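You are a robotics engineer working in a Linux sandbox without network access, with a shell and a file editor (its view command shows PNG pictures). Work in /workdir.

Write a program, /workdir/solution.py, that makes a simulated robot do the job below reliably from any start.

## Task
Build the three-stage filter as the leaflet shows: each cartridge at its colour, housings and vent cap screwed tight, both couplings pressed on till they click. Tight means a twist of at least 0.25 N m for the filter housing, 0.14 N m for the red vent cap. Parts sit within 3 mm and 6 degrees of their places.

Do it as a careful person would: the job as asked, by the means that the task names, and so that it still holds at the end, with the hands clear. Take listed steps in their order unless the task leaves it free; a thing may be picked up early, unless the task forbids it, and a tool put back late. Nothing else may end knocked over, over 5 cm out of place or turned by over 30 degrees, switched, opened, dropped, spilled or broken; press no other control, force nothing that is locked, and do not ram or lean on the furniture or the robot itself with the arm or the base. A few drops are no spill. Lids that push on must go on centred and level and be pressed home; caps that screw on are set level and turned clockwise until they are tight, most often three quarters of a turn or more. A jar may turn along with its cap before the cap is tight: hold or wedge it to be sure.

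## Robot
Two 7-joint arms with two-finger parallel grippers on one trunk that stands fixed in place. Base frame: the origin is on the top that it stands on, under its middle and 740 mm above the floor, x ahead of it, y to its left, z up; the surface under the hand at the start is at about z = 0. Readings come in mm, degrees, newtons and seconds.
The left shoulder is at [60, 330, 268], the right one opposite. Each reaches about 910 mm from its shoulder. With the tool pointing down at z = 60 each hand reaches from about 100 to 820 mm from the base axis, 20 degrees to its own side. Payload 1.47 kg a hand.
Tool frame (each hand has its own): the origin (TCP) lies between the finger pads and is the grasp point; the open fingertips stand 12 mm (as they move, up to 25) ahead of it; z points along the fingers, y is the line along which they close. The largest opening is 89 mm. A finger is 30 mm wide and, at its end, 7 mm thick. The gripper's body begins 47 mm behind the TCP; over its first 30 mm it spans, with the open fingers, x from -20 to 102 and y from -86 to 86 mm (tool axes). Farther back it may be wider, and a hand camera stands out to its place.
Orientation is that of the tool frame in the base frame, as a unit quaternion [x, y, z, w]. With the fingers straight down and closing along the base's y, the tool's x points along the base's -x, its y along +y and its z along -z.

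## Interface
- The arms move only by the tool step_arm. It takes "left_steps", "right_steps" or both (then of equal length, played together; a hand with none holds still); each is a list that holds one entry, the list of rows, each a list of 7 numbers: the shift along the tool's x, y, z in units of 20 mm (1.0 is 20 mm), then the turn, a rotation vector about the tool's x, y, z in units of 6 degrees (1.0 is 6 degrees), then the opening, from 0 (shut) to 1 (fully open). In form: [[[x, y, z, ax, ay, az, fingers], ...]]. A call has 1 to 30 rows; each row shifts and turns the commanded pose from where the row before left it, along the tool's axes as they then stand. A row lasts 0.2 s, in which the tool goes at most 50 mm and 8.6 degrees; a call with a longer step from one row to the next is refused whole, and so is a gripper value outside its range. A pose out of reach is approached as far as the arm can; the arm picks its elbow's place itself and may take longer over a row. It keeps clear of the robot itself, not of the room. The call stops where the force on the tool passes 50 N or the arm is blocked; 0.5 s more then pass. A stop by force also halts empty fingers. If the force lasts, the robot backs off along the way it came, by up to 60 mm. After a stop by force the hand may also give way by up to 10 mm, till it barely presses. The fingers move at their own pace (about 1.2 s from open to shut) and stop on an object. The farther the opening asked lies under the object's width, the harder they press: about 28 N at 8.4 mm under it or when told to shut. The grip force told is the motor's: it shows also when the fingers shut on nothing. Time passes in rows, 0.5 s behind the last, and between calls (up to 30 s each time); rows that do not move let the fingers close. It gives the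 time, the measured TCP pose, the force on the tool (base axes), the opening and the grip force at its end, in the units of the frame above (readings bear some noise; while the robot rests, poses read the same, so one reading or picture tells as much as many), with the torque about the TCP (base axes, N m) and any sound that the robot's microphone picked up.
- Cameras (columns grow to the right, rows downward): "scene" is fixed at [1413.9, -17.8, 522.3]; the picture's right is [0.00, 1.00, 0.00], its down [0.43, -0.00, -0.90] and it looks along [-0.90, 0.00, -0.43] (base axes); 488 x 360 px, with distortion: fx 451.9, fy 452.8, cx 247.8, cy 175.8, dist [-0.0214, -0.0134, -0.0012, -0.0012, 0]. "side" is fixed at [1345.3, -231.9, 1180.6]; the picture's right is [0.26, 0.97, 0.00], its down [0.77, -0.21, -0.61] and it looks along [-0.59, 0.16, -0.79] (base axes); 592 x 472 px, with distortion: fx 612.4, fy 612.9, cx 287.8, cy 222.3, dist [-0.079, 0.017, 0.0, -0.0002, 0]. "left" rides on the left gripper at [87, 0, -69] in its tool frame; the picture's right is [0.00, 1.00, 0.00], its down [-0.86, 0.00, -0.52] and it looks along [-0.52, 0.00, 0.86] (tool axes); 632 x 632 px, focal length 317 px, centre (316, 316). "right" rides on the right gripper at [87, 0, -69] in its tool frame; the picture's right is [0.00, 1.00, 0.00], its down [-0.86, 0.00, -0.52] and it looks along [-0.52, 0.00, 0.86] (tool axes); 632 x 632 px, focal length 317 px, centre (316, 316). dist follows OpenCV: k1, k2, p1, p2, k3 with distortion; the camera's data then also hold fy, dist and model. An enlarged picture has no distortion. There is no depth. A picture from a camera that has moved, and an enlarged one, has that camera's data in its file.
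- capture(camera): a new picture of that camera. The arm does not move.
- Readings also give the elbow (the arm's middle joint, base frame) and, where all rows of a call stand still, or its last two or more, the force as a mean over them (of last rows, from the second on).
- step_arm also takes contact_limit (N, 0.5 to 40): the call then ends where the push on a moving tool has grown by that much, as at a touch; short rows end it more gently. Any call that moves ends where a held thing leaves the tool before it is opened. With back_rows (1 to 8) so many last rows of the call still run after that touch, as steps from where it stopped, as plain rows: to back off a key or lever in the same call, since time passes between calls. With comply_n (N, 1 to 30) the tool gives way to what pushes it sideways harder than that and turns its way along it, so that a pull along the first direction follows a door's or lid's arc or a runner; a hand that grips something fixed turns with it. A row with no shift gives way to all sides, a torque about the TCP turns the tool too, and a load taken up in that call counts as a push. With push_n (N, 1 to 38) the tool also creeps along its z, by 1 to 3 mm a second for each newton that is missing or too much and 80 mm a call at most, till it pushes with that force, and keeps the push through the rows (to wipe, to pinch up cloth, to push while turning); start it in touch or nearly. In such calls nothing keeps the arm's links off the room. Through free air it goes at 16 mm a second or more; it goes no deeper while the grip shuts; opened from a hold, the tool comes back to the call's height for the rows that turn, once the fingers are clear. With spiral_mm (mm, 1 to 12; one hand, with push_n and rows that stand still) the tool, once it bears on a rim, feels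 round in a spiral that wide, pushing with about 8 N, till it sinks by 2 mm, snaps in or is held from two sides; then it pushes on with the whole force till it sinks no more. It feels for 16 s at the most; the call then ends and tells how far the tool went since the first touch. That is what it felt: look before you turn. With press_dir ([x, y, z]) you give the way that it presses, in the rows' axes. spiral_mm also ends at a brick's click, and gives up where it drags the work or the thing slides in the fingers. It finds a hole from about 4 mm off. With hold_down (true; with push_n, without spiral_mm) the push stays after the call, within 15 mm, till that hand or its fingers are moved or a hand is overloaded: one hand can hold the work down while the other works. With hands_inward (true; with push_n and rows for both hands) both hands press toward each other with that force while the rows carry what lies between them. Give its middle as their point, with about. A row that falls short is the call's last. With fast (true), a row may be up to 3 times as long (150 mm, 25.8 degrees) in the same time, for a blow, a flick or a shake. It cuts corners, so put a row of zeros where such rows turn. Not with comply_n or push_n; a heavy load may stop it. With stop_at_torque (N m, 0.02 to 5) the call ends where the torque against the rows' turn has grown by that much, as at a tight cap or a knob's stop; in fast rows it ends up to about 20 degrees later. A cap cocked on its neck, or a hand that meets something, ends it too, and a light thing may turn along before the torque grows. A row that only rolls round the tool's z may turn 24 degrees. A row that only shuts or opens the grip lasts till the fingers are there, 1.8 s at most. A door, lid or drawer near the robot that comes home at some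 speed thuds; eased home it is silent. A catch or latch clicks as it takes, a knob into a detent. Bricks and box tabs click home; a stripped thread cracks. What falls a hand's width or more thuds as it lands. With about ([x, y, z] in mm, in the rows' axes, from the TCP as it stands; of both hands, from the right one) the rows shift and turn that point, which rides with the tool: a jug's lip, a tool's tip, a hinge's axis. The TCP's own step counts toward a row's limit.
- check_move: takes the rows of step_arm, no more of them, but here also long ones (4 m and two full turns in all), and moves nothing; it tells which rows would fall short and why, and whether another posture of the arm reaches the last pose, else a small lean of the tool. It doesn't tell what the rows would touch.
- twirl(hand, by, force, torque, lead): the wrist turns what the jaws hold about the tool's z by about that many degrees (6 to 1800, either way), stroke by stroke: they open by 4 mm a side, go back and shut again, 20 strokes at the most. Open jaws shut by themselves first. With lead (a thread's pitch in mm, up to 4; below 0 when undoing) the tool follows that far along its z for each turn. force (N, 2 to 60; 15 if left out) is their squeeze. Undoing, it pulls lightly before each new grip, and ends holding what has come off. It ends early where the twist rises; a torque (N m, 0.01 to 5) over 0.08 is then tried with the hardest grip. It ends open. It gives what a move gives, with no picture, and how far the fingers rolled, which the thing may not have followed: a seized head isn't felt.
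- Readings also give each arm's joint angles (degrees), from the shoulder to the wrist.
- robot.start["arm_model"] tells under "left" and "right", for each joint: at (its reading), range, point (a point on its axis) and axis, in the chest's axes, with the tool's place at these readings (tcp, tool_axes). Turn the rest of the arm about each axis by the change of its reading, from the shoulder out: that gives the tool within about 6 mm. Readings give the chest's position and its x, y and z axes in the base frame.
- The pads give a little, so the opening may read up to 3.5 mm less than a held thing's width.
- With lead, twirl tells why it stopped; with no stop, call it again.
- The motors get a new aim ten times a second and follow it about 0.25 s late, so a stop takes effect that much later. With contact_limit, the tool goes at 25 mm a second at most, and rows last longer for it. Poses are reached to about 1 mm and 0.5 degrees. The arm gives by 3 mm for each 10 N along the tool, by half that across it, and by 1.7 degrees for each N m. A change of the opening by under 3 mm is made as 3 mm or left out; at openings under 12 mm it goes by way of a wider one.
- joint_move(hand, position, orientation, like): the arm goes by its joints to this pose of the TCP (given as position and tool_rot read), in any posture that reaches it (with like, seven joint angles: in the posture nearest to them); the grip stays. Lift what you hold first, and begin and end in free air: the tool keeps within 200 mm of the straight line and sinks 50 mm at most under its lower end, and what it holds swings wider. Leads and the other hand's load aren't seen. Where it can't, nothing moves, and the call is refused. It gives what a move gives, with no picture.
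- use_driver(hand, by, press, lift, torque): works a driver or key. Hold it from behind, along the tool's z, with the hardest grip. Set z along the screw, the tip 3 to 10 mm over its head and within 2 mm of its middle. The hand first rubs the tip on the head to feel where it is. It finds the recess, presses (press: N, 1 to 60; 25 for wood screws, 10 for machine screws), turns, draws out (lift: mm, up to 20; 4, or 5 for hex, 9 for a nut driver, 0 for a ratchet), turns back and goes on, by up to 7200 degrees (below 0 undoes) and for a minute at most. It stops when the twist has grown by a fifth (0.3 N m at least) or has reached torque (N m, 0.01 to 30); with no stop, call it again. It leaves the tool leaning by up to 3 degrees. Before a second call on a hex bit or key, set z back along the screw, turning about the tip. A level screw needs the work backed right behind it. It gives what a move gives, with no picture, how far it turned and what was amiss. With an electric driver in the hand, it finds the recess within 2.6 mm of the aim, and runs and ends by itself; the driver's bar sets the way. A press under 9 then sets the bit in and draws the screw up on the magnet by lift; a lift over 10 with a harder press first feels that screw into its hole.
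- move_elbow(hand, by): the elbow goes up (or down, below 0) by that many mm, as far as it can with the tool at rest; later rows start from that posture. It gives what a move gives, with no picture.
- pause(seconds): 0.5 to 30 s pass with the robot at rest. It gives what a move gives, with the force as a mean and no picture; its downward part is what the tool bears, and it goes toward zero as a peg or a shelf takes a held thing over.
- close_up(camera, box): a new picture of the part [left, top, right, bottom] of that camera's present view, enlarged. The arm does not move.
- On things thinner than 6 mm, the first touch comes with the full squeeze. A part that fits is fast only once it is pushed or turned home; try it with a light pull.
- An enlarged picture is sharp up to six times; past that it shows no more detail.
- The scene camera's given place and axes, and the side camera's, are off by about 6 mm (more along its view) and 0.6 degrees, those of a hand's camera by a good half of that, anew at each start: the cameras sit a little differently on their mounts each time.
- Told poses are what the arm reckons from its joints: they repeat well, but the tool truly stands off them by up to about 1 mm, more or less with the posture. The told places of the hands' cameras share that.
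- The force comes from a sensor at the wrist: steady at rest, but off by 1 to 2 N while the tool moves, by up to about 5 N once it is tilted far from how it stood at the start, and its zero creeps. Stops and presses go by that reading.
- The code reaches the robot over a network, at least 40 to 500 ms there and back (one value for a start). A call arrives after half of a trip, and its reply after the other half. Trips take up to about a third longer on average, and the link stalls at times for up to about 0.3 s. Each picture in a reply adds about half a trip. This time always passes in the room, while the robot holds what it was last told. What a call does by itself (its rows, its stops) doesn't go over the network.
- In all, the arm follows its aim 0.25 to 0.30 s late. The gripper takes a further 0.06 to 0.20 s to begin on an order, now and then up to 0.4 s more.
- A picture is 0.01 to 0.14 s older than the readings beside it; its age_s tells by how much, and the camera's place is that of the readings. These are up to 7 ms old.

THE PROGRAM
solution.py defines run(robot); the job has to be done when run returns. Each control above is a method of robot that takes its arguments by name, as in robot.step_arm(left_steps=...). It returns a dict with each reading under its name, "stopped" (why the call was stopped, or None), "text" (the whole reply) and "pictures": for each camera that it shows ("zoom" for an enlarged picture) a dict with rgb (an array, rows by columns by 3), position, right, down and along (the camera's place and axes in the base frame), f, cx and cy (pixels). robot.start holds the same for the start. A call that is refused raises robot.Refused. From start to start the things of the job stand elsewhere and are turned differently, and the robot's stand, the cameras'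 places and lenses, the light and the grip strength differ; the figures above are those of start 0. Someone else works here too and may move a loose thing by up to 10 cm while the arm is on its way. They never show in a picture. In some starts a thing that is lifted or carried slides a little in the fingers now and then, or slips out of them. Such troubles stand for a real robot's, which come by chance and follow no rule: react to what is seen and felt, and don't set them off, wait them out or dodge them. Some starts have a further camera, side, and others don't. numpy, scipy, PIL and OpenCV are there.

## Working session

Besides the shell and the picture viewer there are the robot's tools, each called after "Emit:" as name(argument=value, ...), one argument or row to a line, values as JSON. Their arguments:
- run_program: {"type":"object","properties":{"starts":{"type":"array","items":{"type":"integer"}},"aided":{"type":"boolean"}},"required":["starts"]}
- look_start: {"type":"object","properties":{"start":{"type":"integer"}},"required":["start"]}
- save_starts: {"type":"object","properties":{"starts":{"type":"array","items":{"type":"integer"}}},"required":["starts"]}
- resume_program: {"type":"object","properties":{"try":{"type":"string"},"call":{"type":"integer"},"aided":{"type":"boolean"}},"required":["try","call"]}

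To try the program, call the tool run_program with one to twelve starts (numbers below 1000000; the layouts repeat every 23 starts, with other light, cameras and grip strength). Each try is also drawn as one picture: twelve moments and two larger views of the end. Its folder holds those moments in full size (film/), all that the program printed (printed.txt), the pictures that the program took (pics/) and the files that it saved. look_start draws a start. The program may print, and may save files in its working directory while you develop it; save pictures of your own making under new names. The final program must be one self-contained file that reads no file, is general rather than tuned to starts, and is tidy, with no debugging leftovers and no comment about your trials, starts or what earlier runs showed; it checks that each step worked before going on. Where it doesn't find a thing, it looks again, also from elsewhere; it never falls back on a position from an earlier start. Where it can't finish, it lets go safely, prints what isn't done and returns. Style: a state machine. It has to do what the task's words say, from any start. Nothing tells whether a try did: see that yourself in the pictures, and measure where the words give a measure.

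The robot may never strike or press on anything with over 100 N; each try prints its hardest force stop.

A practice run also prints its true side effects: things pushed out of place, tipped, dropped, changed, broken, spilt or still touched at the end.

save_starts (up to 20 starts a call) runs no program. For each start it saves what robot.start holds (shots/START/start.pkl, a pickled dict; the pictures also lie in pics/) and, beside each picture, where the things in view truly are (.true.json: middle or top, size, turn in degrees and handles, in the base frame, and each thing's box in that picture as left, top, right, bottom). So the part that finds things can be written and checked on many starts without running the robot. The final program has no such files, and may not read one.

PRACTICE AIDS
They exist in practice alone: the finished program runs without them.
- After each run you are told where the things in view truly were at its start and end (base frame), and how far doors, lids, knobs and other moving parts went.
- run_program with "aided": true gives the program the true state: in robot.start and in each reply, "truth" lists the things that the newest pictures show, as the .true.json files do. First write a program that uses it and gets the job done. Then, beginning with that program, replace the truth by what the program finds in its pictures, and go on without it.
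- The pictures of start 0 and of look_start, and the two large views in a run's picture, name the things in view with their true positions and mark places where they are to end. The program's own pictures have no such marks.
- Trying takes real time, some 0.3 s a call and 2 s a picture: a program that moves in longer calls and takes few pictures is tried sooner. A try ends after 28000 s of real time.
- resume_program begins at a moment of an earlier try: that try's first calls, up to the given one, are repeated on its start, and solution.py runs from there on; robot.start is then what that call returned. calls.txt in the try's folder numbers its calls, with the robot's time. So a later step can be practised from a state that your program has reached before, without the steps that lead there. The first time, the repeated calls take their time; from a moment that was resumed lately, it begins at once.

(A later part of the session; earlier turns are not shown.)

```bash
cd /workdir; cat src/g_plan.py; cat tmp/z_exp.py; cat tmp/res.sh; cat tmp/build.sh
```

```text
# ---------------------------------------------------------------- planning

HOVER = 95.0
SIGHT = np.array([-np.sin(np.radians(15)), 0.0, np.cos(np.radians(15))])
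YAWS = np.arange(0, 360, 15)
RING_LEAN = 18.0
RING_WALL = 22.9
ROLL_ANGLE = 50.0
BOARD_SHIFT = 32.0

Reach = namedtuple("Reach", "cost arm posture poses opening")
Reach.__doc__ = """A posture that an arm travels to, and the poses that it then goes through straight."""

Transfer = namedtuple("Transfer", "cost hold pick stop")
Transfer.__doc__ = """How a part is taken, and the spot where it is put down on its way, if any."""


def cheapest(plans):
    return min(filter(None, plans), key=lambda plan: plan.cost, default=None)


def descent(pose, height):
    """Poses from that height straight down to a pose."""
    return [pose.shifted(UP * z) for z in np.linspace(height, 0, int(height / 45) + 2)]


def from_above(spot, tips, opening, yaw):
    """The upright tool over a spot, with its fingertips at a height and closing along a bearing."""
    return Pose(level(spot) + UP * (tips + fingertip(opening)), frame(-UP, heading(yaw)))


def viewing(eye, target, yaw):
    """The tool's pose with its camera at the eye and the target well clear of the fingers."""
    axes = frame(target - eye, heading(yaw)) @ frame(SIGHT, [0, 1, 0]).T
    return Pose(eye - axes @ LENS, axes)


def is_lying(pose):
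    return abs(pose.axes[2, 2]) < 0.7


def spins(pose):
    """A round part's pose, spun about its axis to each side that a hand may come from, with costs."""
    axis = pose.axes[:, 2]
    if not is_lying(pose):
        return [(0.0, Pose(pose.at, frame(axis, heading(yaw)))) for yaw in YAWS]
    axes = frame(axis, np.cross(axis, UP))
    return [(abs(roll) / 25, Pose(pose.at, axes @ turn(UP, roll))) for roll in (0, -12, 12, -22, 22, -32, 32)]


def tipping(centre, toward, side):
    """Poses that pinch a ring from outside, roll it, and leave it leaning on its peg."""
    pinch = from_above(centre + 0.6 * toward, PEG_TOP - 6.5, 58, bearing(side * toward))
    pivot = level(pinch.at) + 25 * toward + (PEG_TOP - 4) * UP
    rolled = pinch.turned(turn(np.cross(UP, toward), 13), pivot).shifted(-0.4 * UP)
    leaning = rolled.shifted(10 * toward - 4 * UP)
    return [pinch, rolled, leaning, leaning.shifted(HOVER * UP)]


def ring_wall(pose, out):
    """The middle of what the fingers span when they take a ring's wall on the side that a level direction shows."""
    axis = pose.axes[:, 2]
    return pose.at + RING_WALL * unit(out - UP * (out @ axis) / axis[2])


def leaning_out(tool):
    """Tips a tool that holds a ring (in the ring's frame) outward, so that its inner finger gets past a spigot."""
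    out = unit(level(tool.at))
    lean = np.clip(RING_LEAN + 1 + np.degrees(np.arcsin(tool.axes[:, 2] @ out)), 0, RING_LEAN)
    return tool.turned(turn(np.cross(UP, out), lean), RING_WALL * out)


class Planner:
    def __init__(self, scene, arms):
        self.scene, self.arms = scene, arms

    def other(self, arm):
        return self.arms[1 - self.arms.index(arm)]

    @staticmethod
    def best_reach(arm, options, balls, solids, opening, near=None):
        """The cheapest of the options, each a cost with poses, that an arm can go through."""
        lowest = [min(poses, key=lambda pose: pose.at[2]) for _, poses in options]
        hands = np.array([pose.place(balls[:, :3]) for pose in lowest])
        room = clearance(hands, balls[:, 3], [solid for solid in solids if solid is not TABLE], 18.0)
        own_room = clearance(hands, balls[:, 3], PEDESTAL_ZONES + MAST, 24.0)
        costs = np.array([cost for cost, _ in options]) + (18 - room) / 8 + (24 - own_room) / 5
        usable = np.min([room, own_room, (hands[..., 2] - balls[:, 3]).min(1)], 0) > LEAST_GAP
        best = None
        for i in np.argsort(costs):
            if best and best.cost < costs[i] + 0.6:
                break
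            found = usable[i] and arm.posture_for(options[i][1], balls, solids, near)
            if found and (not best or costs[i] + found[1] < best.cost):
                best = Reach(costs[i] + found[1], arm, found[0], options[i][1], opening)
        return best

    def either_arm(self, options, balls, solids, opening, arms=None):
        return cheapest(self.best_reach(arm, options, balls, solids, opening, arm.joints)
                        for arm in arms or self.arms)

    def viewpoint(self, target, distance, thing=None, shun=(), arms=None, slant=25, axis=UP):
        """A reach from which a hand's camera sees a point: best at that slant to the axis, and from
        another side, and rolled another way, than in the views to shun."""
        screens = MAST + PEDESTALS + [s for t in self.scene.things if t is not thing for s in t.shape]
        options = []
        for slope, yaw in itertools.product((8, 25, 40, 52), range(0, 360, 45)):
            eye = target + distance * turn(heading(yaw), slope) @ UP
            rays = target + grid([-15, 15], [-15, 15], [5]) - eye
            seen_at = min(angle(eye - target, axis), angle(target - eye, axis))
            cost = 4 * (ray_lengths(eye, rays, screens) < 1).mean() + ((seen_at - slant) / 15) ** 2
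            cost += sum(max(50 - angle(eye - target, view.told.at - target), 0) / 12 for view in shun)
            for roll in (0, -70, 70, 180):
                tool = viewing(eye, target, yaw + roll)
                likeness = sum(max(120 - angle(tool.axes[:, 1], view.told.axes[:, 0]), 0) / 60 for view in shun)
                options.append((cost + likeness + abs(roll) / 200, [tool]))
        balls = hand_balls(FULL_OPENING) + [0, 0, 0, 20]
        return self.either_arm(options, balls, self.scene.solids(), FULL_OPENING, arms)

    def pick(self, arm, part, pose, hold):
        """A reach that takes a part at a pose. Where the table is in the way, the fingers reach less deep."""
        solids = self.scene.solids(part)
        for extra, play in ((0, 16), (1, 8)):
            balls, options = np.vstack([hand_balls(hold.width), hand_balls(hold.width + play)]), []
            for cost, spun in spins(pose):
                tool = spun.then(hold.tool)
                lowest = (tool.place(balls[:, :3])[:, 2] - balls[:, 3]).min()
                back = np.clip((2 - lowest) / max(-tool.axes[2, 2], 0.1), 0, hold.spare)
                options.append((cost + extra + back / 12, descent(tool.backed(back), HOVER)))
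            reach = self.best_reach(arm, options, balls, solids, hold.width + play)
            if reach:
                return reach
        return None

    def place(self, arm, part, goals, hold, height):
        """A reach that lowers a part from a height to one of the goals, each a cost with a pose."""
        options = [(cost, descent(goal.then(hold.tool), height)) for cost, goal in goals]
        balls = np.vstack([hand_balls(hold.width), hand_balls(hold.width + 10)])
        return self.best_reach(arm, options, balls, self.scene.solids(part), hold.width + 10)

    def mounting(self, arm, part, seat, hold):
        goals = spins(self.scene.seat_pose(seat, seat.rests))
        return self.place(arm, part, goals, hold, seat.meets - seat.rests + 40)

    def holds(self, kind):
        """Each arm with each way to hold a part, and its cost."""
        return [(rank / 6, arm, hold) for rank, hold in enumerate(kind.holds) for arm in self.arms]

    def direct(self, part, pose, seat, mountings):
        """The cheapest way to take a part at a pose and mount it in one go."""
        best = None
        for i, (cost, arm, hold) in enumerate(self.holds(part.kind)):
            if best and best.cost < cost + 2:
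                break
            if i not in mountings:
                mountings[i] = self.mounting(arm, part, seat, hold)
            pick = mountings[i] and self.pick(arm, part, pose, hold)
            best = cheapest([best, pick and Transfer(cost + pick.cost + mountings[i].cost, hold, pick, None)])
        return best

    def free_spots(self, part):
        """Free places among the things on the table, the handiest first."""
        known = [thing.pose.at[:2] for thing in self.scene.things if thing.pose]
        hull = cv2.convexHull(np.float32(known + [arm.linkage.shoulder[:2] for arm in self.arms]))
        cells = grid(np.arange(0, 800, 20), np.arange(-600, 600, 20), [30.0])
        cells = cells[[cv2.pointPolygonTest(hull, tuple(cell[:2]), True) > -10 for cell in cells]]
        solids = [solid for solid in self.scene.solids(part) if solid is not TABLE] + PEDESTALS
        room = clearance(cells[:, None], np.zeros(1), solids, 130.0)
        spans = np.array([length(level(cells - arm.linkage.shoulder)) for arm in self.arms])
        costs = np.where(room > part.kind.height / 2 + 20, np.abs(spans - 450).max(0) / 5 - room, np.inf)
        spots = []
        while len(spots) < 5 and costs.min() < np.inf:
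            spots.append(level(cells[costs.argmin()]))
            costs[length(cells - cells[costs.argmin()]) < 90] = np.inf
        return spots

    def stops(self, arm, part, spot, hold):
        """Poses in which an arm can put a part down at a spot: standing, or lying this way or that."""
        kind = part.kind
        choices = [spins(Pose(spot + UP * kind.height / 2, np.eye(3)))]
        if kind is not RING:
            choices += [spins(Pose(spot + UP * kind.radius, frame(heading(yaw))))[:3] for yaw in range(0, 360, 45)]
        reaches = [self.place(arm, part, goals, hold, HOVER) for goals in choices]
        reaches = sorted(filter(None, reaches), key=lambda reach: reach.cost)
        return [reach.poses[-1].then(hold.tool.inverse()) for reach in reaches]

    def staged(self, part, pose, seat, mountings):
        """A way to take a part at a pose to a free spot, from where it can be mounted."""
        picks = [(cost, hold, self.pick(arm, part, pose, hold)) for cost, arm, hold in self.holds(part.kind)]
        picks = sorted([entry for entry in picks if entry[2]], key=lambda entry: entry[0] / 3 + entry[2].cost)
        for spot, (_, hold, pick) in itertools.product(self.free_spots(part), picks[:4]):
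            for stop in self.stops(pick.arm, part, spot, hold)[:4]:
                if self.direct(part, stop, seat, mountings):
                    return Transfer(pick.cost, hold, pick, stop)
        return None

    def next_transfer(self, pairs):
        """The first of the pairs of part and seat that can be done, with its transfer."""
        mountings = {seat: {} for _, seat in pairs}
        for way, (part, seat) in itertools.product((self.direct, self.staged), pairs):
            transfer = way(part, part.pose, seat, mountings[seat])
            if transfer:
                return part, seat, transfer
        return None

    def past_leaflet(self, plan, subject):
        """Makes a plan that keeps as far from the leaflet as it can."""
        for margin in LEAFLET_MARGINS:
            self.scene.leaflet.keep_off(margin)
            found = plan(subject)
            if found:
                return found
        return None

    def rolling(self, part):
        """A reach that sets the fingertips on a lying part, best just past its top, and rolls it toward the arm."""
        axis, radius, reaches = part.pose.axes[:, 2], part.kind.radius, []
        balls, own, solids = hand_balls(0.4 * part.kind.height), part.kind.balls(), self.scene.solids(part)
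        tips = balls[balls[:, 2] > 0, :3]
        for arm in self.arms:
            home = unit(level(arm.linkage.shoulder - part.pose.at))
            back = unit(home - axis * (home @ axis))
            rolled = part.pose.shifted(radius * back + 3 * UP).place(own[:, :3])
            if back @ home < 0.5 or clearance(rolled[None], own[:, 3], solids + PEDESTALS)[0] < 0:
                continue
            over, options = np.cross(back, UP), []
            for past, along, tilt, yaw, roll in itertools.product(
                    (25, 5, -15), (0.2, -0.45, 0.45), (50, 68), (90, 60, 120), range(0, 360, 90)):
                normal, side = turn(over, past) @ UP, heading(bearing(home) + yaw)
                axes = frame(turn(side, tilt) @ -UP, side) @ turn(UP, roll)
                touch = part.pose.place([0, 0, along * part.kind.height]) + radius * normal
                tool = Pose(touch - axes @ tips[(tips @ axes.T @ normal).argmin()], axes)
                stroke = turn(over, past / 2 - ROLL_ANGLE / 4) @ back * 2 * radius * np.radians(ROLL_ANGLE)
                cost = 4 * (1 - back @ home) - past / 10 + 3 * abs(along) + roll % 180 / 90
                options.append((cost, descent(tool, 50) + [tool.shifted(stroke)]))
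            reaches.append(self.best_reach(arm, options, balls, solids, 0.4 * part.kind.height))
        return cheapest(reaches)

    def span(self, spot):
        """How far a spot lies from the nearer shoulder."""
        return min(length(level(spot - arm.linkage.shoulder)) for arm in self.arms)

    def pulling(self, board, rings, distance):
        """A reach that takes the board across its width and pulls its rings away from the pedestals."""
        solids, options = self.scene.solids(board, *rings), []
        outline = board.pose.place(grid(np.linspace(-125, 125, 11), [-35, 35], [6]))
        for way, along, flip in itertools.product(distance * heading(YAWS), (-105, 0, 105), (90, 270)):
            gap = clearance((outline + way)[None], np.zeros(len(outline)), solids + PEDESTALS)[0]
            gain = min(self.span(ring.pose.at + way) for ring in rings)
            grip = from_above(board.pose.place([along, 0, 0]), 2, 70, bearing(board.pose.axes[:, 0]) + flip)
            options.append((50 * (gap < 3) - gain / 3, descent(grip, HOVER) + [grip.shifted(way)]))
        return self.either_arm(options, np.vstack([hand_balls(70), hand_balls(82)]), solids, 82)

    def tip(self, ring):
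        """A reach that tips a ring up on its peg, best along the board."""
        along = bearing(self.scene.board.pose.axes[:, 0])
        options = []
        for yaw, side in itertools.product(YAWS, (1, -1)):
            pinch, *rest = tipping(ring.pose.at, heading(along + yaw), side)
            options.append((2.0 if yaw % 180 else 0.0, descent(pinch, HOVER) + rest))
        balls = np.vstack([hand_balls(55), hand_balls(64)])
        return self.either_arm(options, balls, self.scene.solids(ring, self.scene.board), 66)

    def pick_ring(self, ring):
        """A reach that takes a ring by its wall, where the fingers get deepest."""
        high, slope, options = bearing(-ring.pose.axes[:, 2]), angle(ring.pose.axes[:, 2], UP), []
        for yaw, flip, depth in itertools.product(YAWS, (0, 180), (6, 4, 2, 0.5, -1)):
            wall = ring_wall(ring.pose, heading(high + yaw))
            tool = from_above(wall, wall[2] - depth, 12, high + yaw + flip)
            options.append((min(yaw, 360 - yaw) * slope / 150 - depth / 2, descent(tool, HOVER)))
        balls = np.vstack([hand_balls(12), hand_balls(24)])
        return self.either_arm(options, balls, self.scene.solids(ring), 24)

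    def mounting_ring(self, arm, ring, seat, tool):
        goals = spins(self.scene.seat_pose(seat, BOSS_TOP + 3))
        options = [(cost, descent(goal.then(tool), HOVER)) for cost, goal in goals]
        balls = hand_balls(16)
        above = balls[:, 2] < -10
        return self.best_reach(arm, options, balls[above], self.scene.solids(ring), 16)

    def over_seat(self, part, tips, width, opening, sweep=(), yaws=YAWS):
        """A reach with the upright tool over a mounted part, from which the hand can roll through a sweep."""
        spot = self.scene.seat_pose(part.seat, 0).at
        balls = np.vstack([hand_balls(width), hand_balls(opening)])
        for lean, hover in ((0, 70), (0, 45), (1.5, 45), (3, 45)):
            reaches = []
            for arm in self.arms:
                tilt = turn(unit(np.cross(spot - arm.linkage.shoulder, UP)), lean)
                options = []
                for yaw in yaws:
                    poses = [from_above(spot, tips, width, yaw - roll).turned(tilt, spot + UP * tips)
                             for roll in (0, *sweep)]
                    options.append((0.0, descent(poses[0], hover) + poses[1:]))
                reaches.append(self.best_reach(arm, options, balls, self.scene.solids(part), opening, arm.joints))
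            if any(reaches):
                return cheapest(reaches)
        return None

    def folded(self, arm):
        """Free postures with the arm drawn in and its hand high."""
        postures = np.array([[swing, -25, 0, 65, 0, 90, 0] for swing in range(-160, 161, 20)], float)
        return postures[arm.gaps(postures, hand_balls(FULL_OPENING), self.scene.solids()) > TRAVEL_GAP]

    def parking(self, arm, way, work):
        """A folded posture for an arm that clears the other one's postures at work and, less
        urgently, those on its way there; None if it may stay."""
        linkage, balls, busy = self.other(arm).linkage, hand_balls(FULL_OPENING), np.vstack([work, way])
        tool, (links, radii) = linkage.tool(busy), linkage.link_balls(busy)
        points = np.concatenate([tool.at[:, None] + balls[:, :3] @ np.swapaxes(tool.axes, 1, 2), links], 1)
        postures = np.vstack([arm.joints, self.folded(arm)])
        room = np.array([clearance(points, np.r_[balls[:, 3], radii], arm.linkage.solids(joints), 90.0)
                         for joints in postures])
        at_work = np.minimum(room[:, :len(work)].min(1), 40)
        best = (3 * at_work + room.min(1) - length(postures - arm.joints) / 15).argmax()
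        return postures[best] if best else None



_g=Arm.glide
def glide(s,goal,pace=20.0,slides=3,**o):
    r=_g(s,goal,pace,slides,**o)
    if DBG['state']=='roll_closer':
        for k in range(2 if 'push_n' in o or DBG.get('after') else 1):
            c=s.call('close_up',camera='scene',box=[300,170,420,260]); x=max([x for x in DBG['truth'] if 'housing' in x['name']],key=lambda x:x['centre'][0]); log('   TRUE',x['centre'],{k:v for k,v in x.items() if k in('tilt','yaw','turn')},s.pose.axes[:,2].round(2).tolist(),s.pose.axes[:,1].round(2).tolist())
            DBG['n']+=1; cv2.imwrite(f"e_{DBG['n']:02d}.jpg",c['pictures']['zoom']['rgb'][...,::-1])
        DBG['after']='push_n' in o
    return r
Arm.glide=glide
_i=Job.inspect
Job.inspect=lambda s:None
#!/bin/bash
# usage: res.sh state.pkl [extras]; builds the debug program that resumes from that state
f=$1; shift
python3 -c "import re;print('RESUME=%r; RESUME_CALL=%s'%(open('$f','rb').read().hex(),re.search(r'state_(\d+)','$f').group(1)))" > /workdir/tmp/z_resume.py
/workdir/tmp/build.sh tmp/z_debug.py tmp/z_resume.py "$@"
#!/bin/bash
# usage: build.sh [extra files] ; concatenates src and extras into solution.py
cd /workdir; cat src/*.py "$@" > solution.py; python3 -m py_compile solution.py && rm -rf __pycache__
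```

```bash
cd /workdir; cat src/c_arm.py; cat tmp/z_debug.py; ls runs | tail -20
```

```text
# ---------------------------------------------------------------- moving an arm

class Arm:
    """One arm with its hand: readings, straight moves and paths round obstacles."""

    def __init__(self, robot, side, readings):
        self.robot, self.side, self.readings = robot, side, readings
        self.linkage, self.bias = Linkage(side), np.zeros(len(LIKELY_BIAS))
        self.aim = self.pose
        self.asked = FULL_OPENING
        self.load, self.has_clicked, self.refused = np.zeros((0, 4)), False, []
        self.random = np.random.default_rng(0)
        first = View(readings["pictures"][side], self.bias, [])
        self.lens, self.focal, self.picture_size = self.pose.inverse().then(first.told), first.focal, first.size

    @property
    def pose(self):
        axes = Rotation.from_quat(self.readings[self.side + "_tool_rot"]).as_matrix()
        return Pose(self.readings[self.side + "_position"] + self.bias[6:], axes)

    @property
    def joints(self):
        return np.array(self.readings[self.side + "_joint angles"])

    @property
    def opening(self):
        return self.readings[self.side + "_opening"]

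    @property
    def is_empty(self):
        return self.opening < 3

    @property
    def force(self):
        return np.array(self.readings[self.side + "_contact_force"])

    def call(self, control, **arguments):
        try:
            reply = getattr(self.robot, control)(**arguments)
        except self.robot.Refused as refusal:
            raise Refusal(f"{control} was refused: {refusal}")
        self.readings.update(reply)
        self.has_clicked |= "heard: snap" in reply["text"]
        if len(self.load) and self.is_empty:
            raise Setback(f"what the {self.side} hand held has slipped out")
        return reply

    def play(self, rows, **options):
        """Plays rows; returns why they were stopped, or None."""
        for first in range(0, len(rows), 30):
            part = [[float(v) for v in row] + [self.asked / FULL_OPENING] for row in rows[first:first + 30]]
            reply = self.call("step_arm", **{self.side + "_steps": [part]}, **options)
            if reply["stopped"] or "out of reach" in reply["text"]:
                self.aim = self.pose
                return reply["stopped"] or "out of reach"
        return None

    def glide(self, goal, pace=20.0, slides=3, **options):
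        """Goes straight to a pose, pace mm to a row; returns why it was stopped, or None."""
        start, rows = self.aim, []
        shift, swing = goal.at - start.at, turn_vector(start.axes.T @ goal.axes)
        count = int(max(length(shift) / pace, length(swing) / min(pace, 7.0))) + 1
        for i in range(1, count + 1):
            # Rows count to two decimals; each makes up for the rounding of the one before.
            step = self.aim.inverse().then(start.toward(goal, i / count))
            rows.append(np.round(np.r_[step.at / 20, turn_vector(step.axes) / 6], 2))
            self.aim = self.aim.then(Pose(20 * rows[-1][:3], turn(rows[-1][3:], 6)))
        stopped = self.play(rows, **options)
        if slides and self.was_mere_slide(stopped):
            return self.glide(goal, pace, slides - 1, **options)
        if stopped and "lies on the row's line" in stopped and length(shift) > 0.5:
            self.aim = start.toward(goal, (self.pose.at - start.at) @ shift / (shift @ shift))
        return stopped

    def try_out(self, poses):
        """Asks the robot whether it would go straight through the poses."""
        steps = [a.inverse().then(b) for a, b in zip([self.aim] + poses, poses)]
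        rows = [[*map(float, step.at / 20), *map(float, turn_vector(step.axes) / 6), self.asked / FULL_OPENING]
                for step in steps]
        short = self.call("check_move", **{self.side + "_steps": [rows]}).get(self.side + " hand would fall short")
        if short:
            raise Refusal(f"the {self.side} hand would fall short: {short}")

    def was_mere_slide(self, stopped):
        """Whether a move was stopped for a lost load that is still between the fingers."""
        if "left the tool" not in (stopped or ""):
            return False
        self.call("pause", seconds=1.0)
        return not self.is_empty

    def go(self, goal, pace=20.0, **options):
        stopped = self.glide(goal, pace, **options)
        if stopped:
            raise Setback(f"the {self.side} hand was stopped: {stopped}")

    def settle(self, goal, pace=10.0, **options):
        """Goes to a pose close by, making up for it if the arm is off by more than it scatters."""
        self.go(goal, pace, **options)
        miss = self.pose.at - goal.at
        if length(miss) > 0.9:
            self.aim = goal.shifted(0.8 * miss)
            self.go(goal)

    def rise(self, height, pace=12.0):
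        """Goes up by a height, or as far as the arm reaches."""
        stopped = self.glide(self.aim.shifted(UP * height), pace)
        if stopped and stopped != "out of reach":
            raise Setback(f"the {self.side} hand was stopped: {stopped}")

    def feel_in(self, force):
        """Presses what the hand holds down while feeling round for its seat."""
        self.play([np.zeros(6)] * 2, push_n=force, spiral_mm=6, press_dir=(-UP @ self.aim.axes).tolist())
        self.aim = self.pose

    def press(self, force, zero):
        """Pushes down, giving way sideways, until there is a click or that force. Returns the way made."""
        top = self.pose.at[2]
        for _ in range(45):
            load = self.force - zero
            if self.has_clicked or load[2] > force or top - self.pose.at[2] > 14:
                break
            if self.glide(self.aim.shifted(np.clip(0.2 * level(load), -0.8, 0.8) - 1.5 * UP)):
                break
        return top - self.pose.at[2]

    def ease_off(self, zero):
        """Gives way until the hand bears on nothing, so that it can open without a jerk."""
        for _ in range(12):
            load = self.force - zero
            if max(load[2], length(level(load))) < 2.5:
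                break
            self.go(self.aim.shifted(np.clip(0.2 * level(load), -2, 2) + np.clip(0.35 * load[2], 0, 6) * UP))

    def look(self, target=None, span=None):
        """A view from the hand's camera: all of it, or enlarged to a span round a target."""
        self.call("pause", seconds=0.5)
        if target is None:
            picture = self.call("capture", camera=self.side)["pictures"][self.side]
        else:
            local = self.pose.then(self.lens).local(target)
            half = np.clip(self.focal * span / 2 / max(local[2], 1), 55, self.picture_size.min() / 2)
            middle = self.picture_size / 2 + self.focal * local[:2] / max(local[2], 1)
            middle = np.clip(middle, half, self.picture_size - half)
            part = [int(v) for v in (*(middle - half), *(middle + half))]
            picture = self.call("close_up", camera=self.side, box=part)["pictures"]["zoom"]
        return View(picture, self.bias, hand_solids(self.pose, self.opening) + MAST + PEDESTALS)

    def jaws(self, opening):
        self.asked = float(np.clip(opening, 0, FULL_OPENING))
        self.play([np.zeros(6)])

    def swing(self, joints, splits=3):
        """Goes by the joints to a posture close by; in two halves if the whole is refused."""
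        goal = self.linkage.tool(joints)
        order = dict(hand=self.side, position=goal.at.tolist(), like=joints.tolist(),
                     orientation=Rotation.from_matrix(goal.axes).as_quat().tolist())
        try:
            stopped = self.call("joint_move", **order)["stopped"]
        except Refusal:
            if not splits:
                if self.glide(goal.shifted(self.bias[6:])):
                    raise
                return
            for half in ((self.joints + joints) / 2, joints):
                self.swing(half, splits - 1)
            return
        if self.was_mere_slide(stopped):
            stopped = self.call("joint_move", **order)["stopped"]
        self.aim = self.pose if stopped else goal.shifted(self.bias[6:])
        if stopped:
            raise Setback(f"the {self.side} arm was stopped: {stopped}")

    def link_gaps(self, joints, balls, solids):
        """For each posture, the least gap from the links to the solids and to the hand's balls."""
        links, radii = self.linkage.link_balls(joints)
        tool = self.linkage.tool(joints)
        upper_arm = (links[:, :7] - tool.at[:, None]) @ tool.axes
        own = length(balls[:, None, :3] - upper_arm[:, None]) - balls[:, 3, None] - radii[:7]
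        tall = [solid for solid in solids if solid.top > (links[..., 2] - radii).min() - ROOM]
        return np.min([own.min((1, 2)), clearance(links, radii, tall, ROOM),
                       clearance(links, radii + 10, MAST, ROOM),
                       clearance(links[:, 8:], radii[8:], PEDESTALS, ROOM)], 0)

    def gaps(self, joints, balls, solids):
        """For each posture, the least gap that the arm and the hand's balls leave."""
        tool = self.linkage.tool(joints)
        points = tool.at[:, None] + balls[:, :3] @ np.swapaxes(tool.axes, 1, 2)
        hand_gaps = clearance(points, balls[:, 3], solids + PEDESTAL_ZONES, ROOM)
        return np.minimum(hand_gaps, self.link_gaps(joints, balls, solids))

    def travel(self, goal, solids):
        """Goes by the joints to a posture, on a path that keeps away from the solids."""
        balls = np.vstack([hand_balls(self.opening), self.load])
        ends = np.array([self.joints, goal])
        end_gaps = self.gaps(ends, balls, solids)

        def is_free(a, b):
            way = np.linspace(a, b, int(length((b - a) * JOINT_WEIGHT) / 2) + 2)
            from_ends = length((way[:, None] - ends) * JOINT_WEIGHT)
            needed = np.minimum((end_gaps - 2 + 0.3 * from_ends).min(1), TRAVEL_GAP)
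            return all((self.gaps(way[i::4], balls, solids) > needed[i::4]).all()
                       for i in range(min(4, len(way))))

        path = self.find_path(ends[0], goal, is_free)
        for a, b in zip(path, path[1:]):
            count = int(np.abs((b - a) * JOINT_WEIGHT).max() / 40) + 1
            for joints in np.linspace(a, b, count + 1)[1:]:
                self.swing(joints)

    def find_path(self, start, goal, is_free):
        """Grows paths from both ends through random postures until two of them meet."""
        if is_free(start, goal):
            return [start, goal]
        trees, found = ([[start]], [[goal]]), []
        for attempt in range(600):
            if found and attempt > 60 or len(found) > 4:
                break
            ours, theirs = trees[attempt % 2], trees[1 - attempt % 2]
            spot = start + (goal - start) * self.random.random()
            raised = self.linkage.tool(spot).shifted(UP * self.random.uniform(0, 250))
            spot = self.linkage.follow(spot, raised)[0] + self.random.normal(0, 4 + attempt / 8, 7)
            spot = np.clip(spot, JOINT_LOW + 3, JOINT_HIGH - 3)
            branch = min(ours, key=lambda path: length((path[-1] - spot) * JOINT_WEIGHT))
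            steps = (branch[-1] + part * (spot - branch[-1]) for part in (1, 0.4, 0.15))
            spot = next((step for step in steps if is_free(branch[-1], step)), None)
            if spot is None:
                continue
            ours.append(branch + [spot])
            for other in (theirs[0], min(theirs, key=lambda path: length((path[-1] - spot) * JOINT_WEIGHT))):
                if is_free(spot, other[-1]):
                    path = ours[-1] + other[::-1]
                    found.append(path[::-1] if attempt % 2 else path)
                    break
        if not found:
            raise Refusal(f"the {self.side} arm finds no free path")
        path = min(found, key=lambda path: length(np.diff(path, axis=0) * JOINT_WEIGHT).sum())
        for i in range(len(path) - 2, 0, -1):
            if is_free(path[i - 1], path[i + 1]):
                del path[i]
        return path

    def posture_for(self, poses, balls, solids, near=None):
        """The easiest posture at the first pose from which straight moves lead through the
        others, with its cost; None if there is none."""
        if any(length(poses[0].at - pose.at) < 20 and length(turn_vector(pose.axes.T @ poses[0].axes)) < 12
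               for pose in self.refused):
            return None
        starts = self.linkage.postures(poses[0])
        hands = np.array([pose.place(balls[:, :3]) for pose in poses])
        if not len(starts) or clearance(hands, balls[:, 3], solids + PEDESTAL_ZONES, ROOM).min() < LEAST_GAP:
            return None
        cost = self.linkage.strain(starts)
        if near is not None:
            cost = cost + length((starts - near) * JOINT_WEIGHT) / 150
        order = np.argsort(cost)
        order = np.r_[order[:24:4], order[24::12]][:20]
        starts, cost = starts[order], cost[order]
        joints = starts
        for pose in poses:
            joints, good = self.linkage.follow(joints, pose)
            good &= self.link_gaps(joints, balls, solids) > LEAST_GAP
            if not good.any():
                return None
            starts, cost, joints = starts[good], cost[good], joints[good]
        return starts[0], cost[0]



# ======== debug
import time,pickle,re
np.set_printoptions(precision=1,suppress=True,linewidth=200)
T0=time.time()
LOG=open('log.txt','w'); DBG={'truth':None,'n':0,'calls':0,'job':None}
def log(*a): print(*a,file=LOG,flush=True)
class Spy:
    def __init__(s,r):
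        s.r=r; s.start=dict(r.start); s.Refused=r.Refused
        if RESUME:
            P={c:r.capture(camera=c)['pictures'][c] for c in('left','right')}; s.start['pictures']=P; DBG['calls']=2+RESUME_CALL
    def __getattr__(s,n):
        def f(**k):
            try: r=getattr(s.r,n)(**k)
            except s.Refused as e:
                R=DBG['job'].arms[0].readings; log('  REFUSED',n,k.get('hand'),np.array(k.get('like',[])),np.array(k.get('position',[])),'L',R['left_joint angles'],'R',R['right_joint angles'],e); raise
            DBG['calls']+=1
            if n=='joint_move':
                d=np.array(r[k['hand']+'_joint angles'])-k['like']; log(f"    #{DBG['calls']} joint_move {k['hand']}",np.array(k['like']).round(),np.array(k['position']).round(),*(['OFF',d] if np.abs(d).max()>4 else []))
            if r.get('truth'): DBG['truth']=r['truth']
            h=k.get('hand') or ('left' if 'left_steps' in k else 'right' if 'right_steps' in k else None)
            if n in('step_arm','twirl') or r['stopped']:
                heard=re.findall(r'heard[^\n]*',r['text'])
                log(f"    #{DBG['calls']} {n} {h}",np.array(r[h+'_position']),'F',np.array(r[h+'_contact_force']),'o',r[h+'_opening'],r['stopped'] or '',*heard,*( [re.findall(r'(?:fingers rolled|strokes)[^\n]*',r['text']),'j7',r[h+'_joint angles'][6]] if n=='twirl' else []),'OUT' if 'out of reach' in r['text'] else '')
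            return r
        return f
_view=View.__init__
def _init(s,p,m,sc):
    _view(s,p,m,sc); s.rgb=p['rgb']; s.picture=p; s.truth=DBG['truth']
View.__init__=_init
def true_of(t,pose):
    T=[x for x in DBG['truth'] or [] if all(w in x['name'] for w in t.kind.name.split())]
    if not T: return ''
    x=min(T,key=lambda x:length(pose.at-x['centre'])); return f"err {pose.at-x['centre']} ttilt {x['tilt']}"
def draw(v,figs,pose,name):
    im=np.ascontiguousarray(v.rgb[...,::-1])
    for f in figs:
        _,px,n,sc,ex,seen=trace(f,pose.at[None],pose.axes[None],v,16)
        for p in px[0][seen[0]]: cv2.circle(im,tuple((p*16).astype(int)),20,(0,255,255),-1,cv2.LINE_AA,4)
    cv2.putText(im,name,(5,20),0,.6,(0,255,255),2); cv2.imwrite(f'd_{name}.jpg',im)
_measure=Scene.measure
def _m(s,t,views,errors,*a):
    p0=t.pose; ok=_measure(s,t,views,errors,*a); p=t.pose
    if len(views)<3:
        DBG['n']+=1; name=f"{DBG['n']:03d}_{DBG['state']}"
        log(f"  {name} {t.kind.name} ok={ok} sc={score(t.kind,p,views):.2f} at {p.at} tilt {angle(p.axes[:,2],UP):.1f} moved {p.at-p0.at} {angle(p.axes[:,2],p0.axes[:,2]):.1f}",true_of(t,p))
        draw(views[-1],t.kind.figures,p,name)
        if DBG['truth']: pickle.dump((t.kind.name,tuple(p0),tuple(p),[(v.picture,v.bias.copy(),v.depths,v.truth) for v in views],errors),open(f'm_{name}.pkl','wb'))
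    return ok
Scene.measure=_m
_slide=Scene.measure_slide
def _s(s,t,view,slides):
    p0=t.pose; _slide(s,t,view,slides); p=t.pose; views=[view]
    DBG['n']+=1; name=f"{DBG['n']:03d}_{DBG['state']}"
    log(f"  {name} {t.kind.name} sc={score(t.kind,p0,views):.2f}>{score(t.kind,p,views):.2f} at {p.at} tilt {angle(p.axes[:,2],UP):.1f} moved {p.at-p0.at} {angle(p.axes[:,2],p0.axes[:,2]):.1f}",true_of(t,p))
    draw(view,t.kind.figures,p,name)
    if DBG['truth']: pickle.dump((t.kind.name,tuple(p0),tuple(p),[(v.picture,v.bias.copy(),v.depths,v.truth) for v in views],slides),open(f'm_{name}.pkl','wb'))
Scene.measure_slide=_s
_unev=unevenness
def unevenness(view,face,radius):
    u=_unev(view,face,radius); a=angle(view.camera().at-face.at,face.axes[:,2]); log(f'  uneven {u:.3f} at {min(a,180-a):.0f} deg'); return u
def _wrap(n):
    f=getattr(Job,n)
    def g(s):
        DBG['state']=n; t0=time.process_time()
        log(f"{n} call {DBG['calls']} t={s.arms[0].readings['t']:.0f} cpu={t0:.0f} wall={time.time()-T0:.0f}",s.part.kind.name if s.part and n!='choose' else '')
        if n=='choose':
            pickle.dump(dict(things=[(tuple(t.pose) if t.pose else None,[x for st in ASSEMBLY for x in st].index(t.seat) if t.seat else None,t.is_home,t.is_inspected) for t in s.scene.things],mounts=[a.bias for a in s.arms]),open(f"state_{DBG['calls']}.pkl",'wb'))
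        try: r=f(s)
        except Setback as e: log('SETBACK',e); raise
        if n in('calibrate','survey'):
            log('  manifold',s.scene.manifold.pose.at,round(bearing(s.scene.manifold.pose.axes[:,0]),2),[np.round(a.bias,2).tolist() for a in s.arms],'missing',[t.kind.name for t in s.scene.missing()])
            if n=='calibrate': log('  ',[(t.kind.name[:5],true_of(t,t.pose)[4:-8]) for t in s.scene.things[1:] if t.pose])
            if n=='calibrate': pickle.dump([(v.picture,[a.bias is v.bias for a in s.arms].index(True),v.depths) for v in s.views],open('calib.pkl','wb'))
        if n=='choose' and r==s.fetch: log('  plan',s.part.kind.name,s.transfer.pick.arm.side,'slant',round(angle(s.transfer.hold.tool.axes[:,2],-UP)),'stop',s.transfer.stop and s.transfer.stop.at,f'{time.process_time()-t0:.0f}s')
        return r
    g.__name__=n; setattr(Job,n,g)
for n in 'raise_arms survey calibrate look_further inspect choose fetch set_aside set_on_seat tip_ring fetch_ring set_ring press_ring screw_tight press_coupling check recover finish roll_closer pull_board put_back let_down withdraw'.split(): _wrap(n)
def run(robot):
    j=Job(Spy(robot)); DBG['job']=j
    if RESUME:
        S=pickle.loads(bytes.fromhex(RESUME)); seats=[x for st in ASSEMBLY for x in st]
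        for t,(p,k,h,i) in zip(j.scene.things,S['things']): t.put(p and Pose(*p)); t.seat=None if k is None else seats[k]; t.is_home=h; t.is_inspected=i
        for a,m in zip(j.arms,S['mounts']): a.bias[:len(m)]=m; a.asked=a.opening
        j.is_calibrated=True; j.raise_arms=j.choose; j.arm=j.arms[0]
    j.run(); log('END',DBG['calls'])
RESUME=None; RESUME_CALL=0
057_start48
057_start63
057_start64
057_start66
057_start67
057_start68
058_start70
058_start71
058_start73
058_start74
058_start75
058_start86
059_start72
059_start77
059_start80
059_start84
059_start88
059_start94
060_start72
061_start72
```

```bash
cd /workdir; cat src/e_things.py src/f_scene.py
```

```text
# ---------------------------------------------------------------- the things of the job

Hold = namedtuple("Hold", "tool width spare")
Hold.__doc__ = """A way to hold a round part: the tool's pose in the part's frame, coming from its
x side; the width between the fingers; and how much less deep they may reach."""


def across(radius, grips):
    """Holds across a round part. A grip gives the fingers' angle to its axis (0 is from the upper
    end), where along the axis they cross it, and how far their tips reach past that point."""
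    holds = []
    for slant, along, depth in grips:
        z = -turn([0, 1, 0], slant)[:, 2]
        at = along * UP + (depth - fingertip(2 * radius)) * z
        spare = max(depth - 2, 0) * (1 + 0.8 * abs(z[2])) if slant else 0
        holds += [Hold(Pose(at, frame(z, [0, side, 0])), 2 * radius, spare) for side in ((1, -1) if slant else (1,))]
    return holds


def end_to_end(height):
    at = np.array([fingertip(height) - 8, 0, 0])
    return [Hold(Pose(at, frame([-1, 0, 0], side * UP)), height, 3) for side in (1, -1)]


class Kind:
    """A sort of thing. Its figures are what shows in pictures; the key is a colour that marks a
    spot round the anchor. A round part's z runs from its middle to the end that is mounted on top."""

    def __init__(self, name, figures, key, solids=(), anchor=(0, 0, 0), spot=20.0, grain=6.0,
                 radius=0.0, height=0.0, holds=()):
        self.name, self.figures, self.key, self.anchor = name, figures, key, np.array(anchor, float)
        self.spot, self.grain, self.radius, self.height = spot, grain, radius, height
        self.solids = solids or [post(radius, -height / 2, height / 2)]
        self.holds = holds

    def balls(self):
        """A round part as balls in its own frame."""
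        rim = self.radius * heading(np.arange(0, 360, 30))
        levels = np.linspace(-self.height / 2, self.height / 2, int(self.height / 20) + 2)
        return np.array([[x, y, z, 0] for x, y, _ in rim for z in levels])


def post(radius, low, high, spot=(0, 0)):
    return cylinder([*spot, low], [*spot, high], radius)


def rectangle(x, y_low, z_low, y_high, z_high):
    return [[-x, y_low, z_low], [x, y_low, z_low], [x, y_high, z_high], [-x, y_high, z_high]]


OPEN = (False, False)
VENT = (157.0, 20.0)
NIPPLES = {"blue": (-200.0, -12.0), "green": (200.0, -12.0)}
BOSSES = {"white": (-90.0, 0.0), "black": (0.0, 0.0), "orange": (90.0, 0.0)}
BOSS_TOP = 52.0
PEGS = [(-85.0, 0.0), (0.0, 0.0), (85.0, 0.0)]
PEG_TOP = 22.0

FITTINGS = [Band("red", 36, 46, 7.75, offset=VENT), Band("brass", 46, 55, 2.75, offset=VENT)] + [
    band for colour, spot in NIPPLES.items()
    for band in (Band(colour, 36, 38.5, 12.75, offset=spot), Band("brass", 38.5, 55, 5.75, offset=spot))]
MANIFOLD = Kind(
    "manifold", [Face("light", rectangle(223, -37, 35, 37, 35), UP)] + FITTINGS, "inlet",
    [box(WORLD, [-225, -39, 0], [225, 39, 36]), box(WORLD, [-248, -12, 0], [248, 12, 9]), post(7.75, 36, 55, VENT)]
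    + [solid for spot in BOSSES.values() for solid in (post(22.3, 36, BOSS_TOP, spot), post(5.75, 52, 75, spot))]
    + [solid for spot in NIPPLES.values() for solid in (post(12.75, 36, 38.5, spot), post(5.75, 36, 56, spot))],
    anchor=(*NIPPLES["blue"], 42), spot=14, grain=8)
LEAFLET = Kind(
    "leaflet", [Face("paper", rectangle(210, -97, 3, 52, 261), [0, -0.87, 0.5]),
                Face("paper", rectangle(210, -97, 2, 96, 2), [0, 0.87, -0.1])], "paper",
    [box(Pose(np.array([0, -97.0, 0]), turn([-1, 0, 0], 29.7)), [-211, -2, 0], [211, 4, 303]),
     box(WORLD, [-211, -97, 0], [211, 97, 3]), box(WORLD, [-127, 20, 0], [127, 84, 200])], spot=40, grain=12)
BOARD = Kind(
    "seal board", [Face("wood", rectangle(125, -35, 8, 35, 8), UP)], "wood",
    [box(WORLD, [-125, -35, 0], [125, 35, 8])]
    + [solid for spot in PEGS for solid in (post(25, 8, 19, spot), post(18.5, 19, PEG_TOP, spot))],
    anchor=(0, 0, 10), spot=50, grain=8)
RING = Kind("seal ring", [Band("red", -2, 2, 29.1)], "red", spot=55, grain=5, radius=29, height=5)
CAP = Kind(
    "vent cap", [Band("red", -1.1, 9, 12.6)], "red", grain=5, radius=12.5, height=20,
    holds=across(12.5, [(0, 10, 12), (15, 4, 5), (30, 1, 0), (50, -3, 0), (90, 3, 8), (130, 6, 0)]))
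HOUSING = Kind(
    "housing", [Band("blue", -57, -43.2, 28.5, (True, False)), Band("blue", 45.5, 56, 28.7, (False, True))], "blue",
    spot=60, grain=8, radius=28.5, height=114,
    holds=across(28.5, [(0, 57, 21), (45, 20, 14), (30, 32, 14), (60, 12, 14), (75, 5, 14), (90, 0, 14),
                        (105, -6, 14), (120, -12, 14), (135, -20, 14), (150, -32, 14)]))
END_FACES = [Band("light", 41, 42, 17.5, slants=(0, 90)), Band("light", -42, -41, 17.5, slants=(90, 180))]
END_CAPS = [Band("cool", 39, 42, 17.5, slants=(0, 90)), Band("cool", -42, -39, 17.5, slants=(90, 180))]
CARTRIDGES = {
    name: Kind(f"{name} cartridge", [Band(colour, -34, 37, 17, OPEN)] + ends, colour,
               spot=30, radius=17.5, height=84,
               holds=across(17.5, [(0, 42, 28), (15, 25, 12), (30, 18, 10), (45, 10, 10), (60, 8, 10),
                                   (90, 0, 12), (125, -8, 10)]))
    for name, colour, ends in (("orange", "orange", END_FACES), ("black", "dark", END_FACES),
                               ("white", "cream", END_FACES + END_CAPS))
}
COUPLINGS = {
    name: Kind(f"{name} coupling", [Band(name, -23.5, 0, 12.5, slants=(0, 15)),
                                    Band(name, -23.5, 3, 12.5, (True, False), slants=(15, 45)),
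                                    Band(name, -23.5, 0, 12.5, (True, False), slants=(45, 180)),
                                    Band("dark", 6.5, 23.3, 5.4, (False, True), slants=(25, 150))], name,
               [post(12.5, -23.5, 0), post(10.5, 0, 7), post(6, 7, 23.5)],
               anchor=(0, 0, -12), grain=5, radius=12.5, height=47,
               holds=across(12.5, [(0, -1, 15.5), (20, -10, 4), (50, -17, 0), (35, -11, 0), (50, -8, 0),
                                   (70, -12, 4), (90, -12, 8), (110, -12, 4), (130, -7, 0)])
               + end_to_end(47) + across(5.5, [(0, 23.5, 14), (35, 14, 2), (50, 15, 3)]))
    for name in NIPPLES
}

Seat = namedtuple("Seat", "kind spot meets rests ends")
Seat.__doc__ = """A part's place on the manifold, with the heights of the part's middle
where it first meets its seat, where it rests on it, and where it is home."""

ASSEMBLY = [
    [Seat(CAP, VENT, 65, 59, 56)],
    [Seat(RING, spot, 78, 43, 37.2) for spot in BOSSES.values()],
    [Seat(CARTRIDGES[name], spot, 117, 93, 93) for name, spot in BOSSES.items()],
    [Seat(HOUSING, spot, 192, 105, 96) for spot in BOSSES.values()],
    [Seat(COUPLINGS[name], spot, 79, 74, 62.5) for name, spot in NIPPLES.items()],
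]


def search(kind, stances, views, area, tries=9000, lift=0.0, lean=0.0):
    """Likely poses of a thing within a box on the table. A stance is a height with axes,
    which may be off by about the lift and the lean."""
    found, most = [], 4
    xs, ys = (np.arange(-half, half, kind.grain) for half in area.half[:2])
    cells = level(area.pose.place(grid(xs, ys, [0.0])))
    for height, group in itertools.groupby(stances, lambda stance: stance[0]):
        axes = np.array([stance[1] for stance in group])
        anchors = axes @ kind.anchor
        total, seen = 0.0, 0.3
        for view in views:
            pixels, depth = view.project(cells + UP * (height + anchors[0, 2]))
            shown = view.sees(pixels, depth)
            total, seen = total + view.read(view.map(kind.key), pixels) * shown, seen + shown
        plan = (total / seen).reshape(len(xs), len(ys))
        blob = kind.spot / kind.grain / 3
        peaks = cv2.GaussianBlur(plan, (0, 0), blob) - cv2.GaussianBlur(plan, (0, 0), 3 * blob)
        spots = cells[np.argsort(-peaks.ravel())[:min(1500, tries // len(axes))]]
        at = (spots[:, None] - level(anchors) + UP * height).reshape(-1, 3)
        all_axes = np.tile(axes, (len(spots), 1, 1))
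        scores = evidence(kind.figures, at, all_axes, views, 0.8 * kind.grain, 3)
        for _ in range(most):
            best = scores.argmax()
            found.append((scores[best], Pose(at[best], all_axes[best])))
            alike = np.abs(all_axes - all_axes[best]).max((1, 2)) < 0.7
            scores[alike & (length(at - at[best]) < kind.spot)] = -1
    found.sort(key=lambda entry: -entry[0])
    reaches = kind.grain * np.array([2, 1.2, 0.7, 0.4])
    errors = freedom(reaches[0], lift, lean, spin=15)
    return [adjust(kind.figures, pose, views, errors, reaches) for _, pose in found[:2 * most]]


def score(kind, pose, views):
    return np.mean([evidence(kind.figures, pose.at[None], pose.axes[None], views, kind.grain / k, 8) for k in (2, 5)])


def turned_stances(yaws):
    return [(0.0, turn(UP, yaw)) for yaw in yaws]


def resting_stances(kind):
    """The ways in which a round part can rest on the table."""
    lying = [(kind.radius, frame(heading(yaw))) for yaw in range(0, 360, 20)]
    return [(kind.height / 2, np.eye(3))] + lying


def odd_stances(kind):
    """The ways in which a round part can come to rest after a fall, also on and against other things."""
    def leaning(slopes, step):
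        return [turn(heading(yaw), slope) for slope in slopes for yaw in range(0, 360, step)]

    if kind is RING:
        return [(height, axes) for height in (2.5, 12, 22, 32, 42, 54) for axes in [np.eye(3)] + leaning([22], 45)]
    standing = [(floor + kind.height / 2, axes) for floor in (0, 10, 36) for axes in (np.eye(3), turn([180, 0, 0]))]
    return standing + [(floor + kind.radius, axes) for floor in (1, 12, 24, 36) for axes in leaning([65, 90, 115], 30)]


# ---------------------------------------------------------------- the model of the table top

WORK_AREA = box(WORLD, [-200, -680, 0], [1000, 680, 0])
LEAST_SCORE = 0.2
# The balls that stand for an arm are ample, so the last margins still leave a gap.
LEAFLET_MARGINS = (6.0, -1.0, -6.0)


class Thing:
    """One thing on the table. Its pose is None while it isn't known."""

    def __init__(self, kind, margin=1.0):
        self.kind, self.margin = kind, margin
        self.seat, self.is_inspected, self.is_home = None, False, False
        self.put(None)

    def put(self, pose):
        self.pose = pose
        self.shape = [solid.moved(pose) for solid in self.kind.solids] if pose else []
        self.keep_off(self.margin)

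    def keep_off(self, margin):
        self.margin, self.solids = margin, [solid.moved(WORLD, margin) for solid in self.shape]


class Scene:
    def __init__(self):
        self.manifold, self.leaflet, self.board = Thing(MANIFOLD, 0.0), Thing(LEAFLET, LEAFLET_MARGINS[0]), Thing(BOARD)
        kinds = [RING] * 3 + [HOUSING] * 3 + [*CARTRIDGES.values(), CAP, *COUPLINGS.values()]
        self.parts = [Thing(kind) for kind in kinds]
        self.things = [self.manifold, self.leaflet, self.board] + self.parts
        self.stray_kinds = {RING}

    def seat_pose(self, seat, height):
        return Pose(self.manifold.pose.place([*seat.spot, height]), np.eye(3))

    def peg_poses(self):
        """The poses of rings that lie flat round the board's pegs."""
        return [Pose(self.board.pose.place([*peg, PEG_TOP - 0.7]), np.eye(3)) for peg in PEGS if self.board.pose]

    def is_flat_on_peg(self, ring):
        miss = min(length(ring.pose.at - peg.at) for peg in self.peg_poses())
        return miss < 10 and ring.pose.at[2] < PEG_TOP + 1 and angle(ring.pose.axes[:, 2], UP) < 9

    def rings_on_pegs(self):
        return [part for part in self.parts if part.kind is RING and self.is_flat_on_peg(part)]

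    def missing(self):
        return [thing for thing in self.things if not thing.pose]

    def solids(self, *without):
        """The obstacles; among them is a fence against the room, which the cameras don't survey."""
        spots = np.array([thing.pose.at for thing in self.parts if thing.pose] + [np.zeros(3)])
        low, high = np.minimum(spots.min(0) + 150, [60, -330, 0]), np.maximum(spots.max(0) - 150, [0, 330, 0])
        fence = Outside(box(WORLD, [low[0], low[1], -500], [900, high[1], 800]), 345)
        return [TABLE, fence] + MAST + [s for t in self.things if t not in without for s in t.solids]

    def screen(self, views, *without):
        solids = [solid for thing in self.things if thing not in without for solid in thing.shape]
        for view in views:
            view.hide_behind(solids)

    def usual_poses(self, kind, views, area):
        """Likely poses of a thing that rests as such things do."""
        if kind is MANIFOLD:
            return search(kind, turned_stances(np.arange(0, 360, 2.5)), views, area)
        if kind is LEAFLET:
            stances = turned_stances(bearing(self.manifold.pose.axes[:, 0]) + np.arange(-40, 41, 5))
            return search(kind, stances, views, box(self.manifold.pose, [-250, 110, 0], [250, 400, 0]), 30000)
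        if kind is RING:
            return [adjust(kind.figures, pose, views, freedom(shift=4), [6, 3]) for pose in self.peg_poses()]
        stances = turned_stances(np.arange(0, 180, 5)) if kind is BOARD else resting_stances(kind)
        return search(kind, stances, views, area)

    def is_vacant(self, kind, pose):
        """Whether a thing at that pose would keep out of the known things."""
        others = MAST + PEDESTALS + [solid for thing in self.things for solid in thing.shape]
        core = 26 * heading(np.arange(0, 360, 45)) if kind is RING else [solid.pose.at for solid in kind.solids]
        return clearance(pose.place(core)[None], 0.0, others)[0] > (0 if kind is RING else 0.6 * kind.radius)

    def find(self, thing, views, area=WORK_AREA):
        """Searches the views for a thing, and puts it where it shows best."""
        def best(poses, handicap, so_far):
            rated = [(score(kind, pose, views) - handicap, pose) for pose in poses if self.is_vacant(kind, pose)]
            return max([so_far, *rated], key=lambda entry: entry[0])

        kind = thing.kind
        thing.put(None)
        self.screen(views)
        found = best(self.usual_poses(kind, views, area), 0.0, (LEAST_SCORE, None))
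        if kind in self.stray_kinds and found[0] < 0.5:
            found = best(search(kind, odd_stances(kind), views, area, lift=6, lean=12), 0.08, found)
        thing.put(found[1])

    def measure(self, thing, views, errors, reaches=(5, 2.5, 1.2), guesses=()):
        """Corrects a thing's pose, or the best of other guesses, by the views; tells whether they show it there."""
        self.screen(views, thing)
        poses = [adjust(thing.kind.figures, guess, views, errors, reaches) for guess in (thing.pose, *guesses)]
        pose = max(poses, key=lambda pose: score(thing.kind, pose, views))
        is_there = score(thing.kind, pose, views) > LEAST_SCORE
        if is_there:
            thing.put(pose)
        return is_there

    def measure_slide(self, part, view, slides):
        """Corrects a held part's pose, if the view plainly shows a slide, by the first kind that fits well."""
        self.screen([view], part)
        poses = [part.pose] + [adjust(part.kind.figures, part.pose, [view], errors, reaches)
                               for errors in slides for reaches in ((4, 2, 1.2), (14, 8, 4, 2, 1.2))]
        scores = np.array([score(part.kind, pose, [view]) for pose in poses])
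        if scores.max() > max(0.45, scores[0] + 0.15):
            part.put(poses[np.argmax(1.15 * scores + 0.02 > scores.max())])

    def find_missing(self, views):
        for thing in self.missing():
            self.find(thing, views)
```

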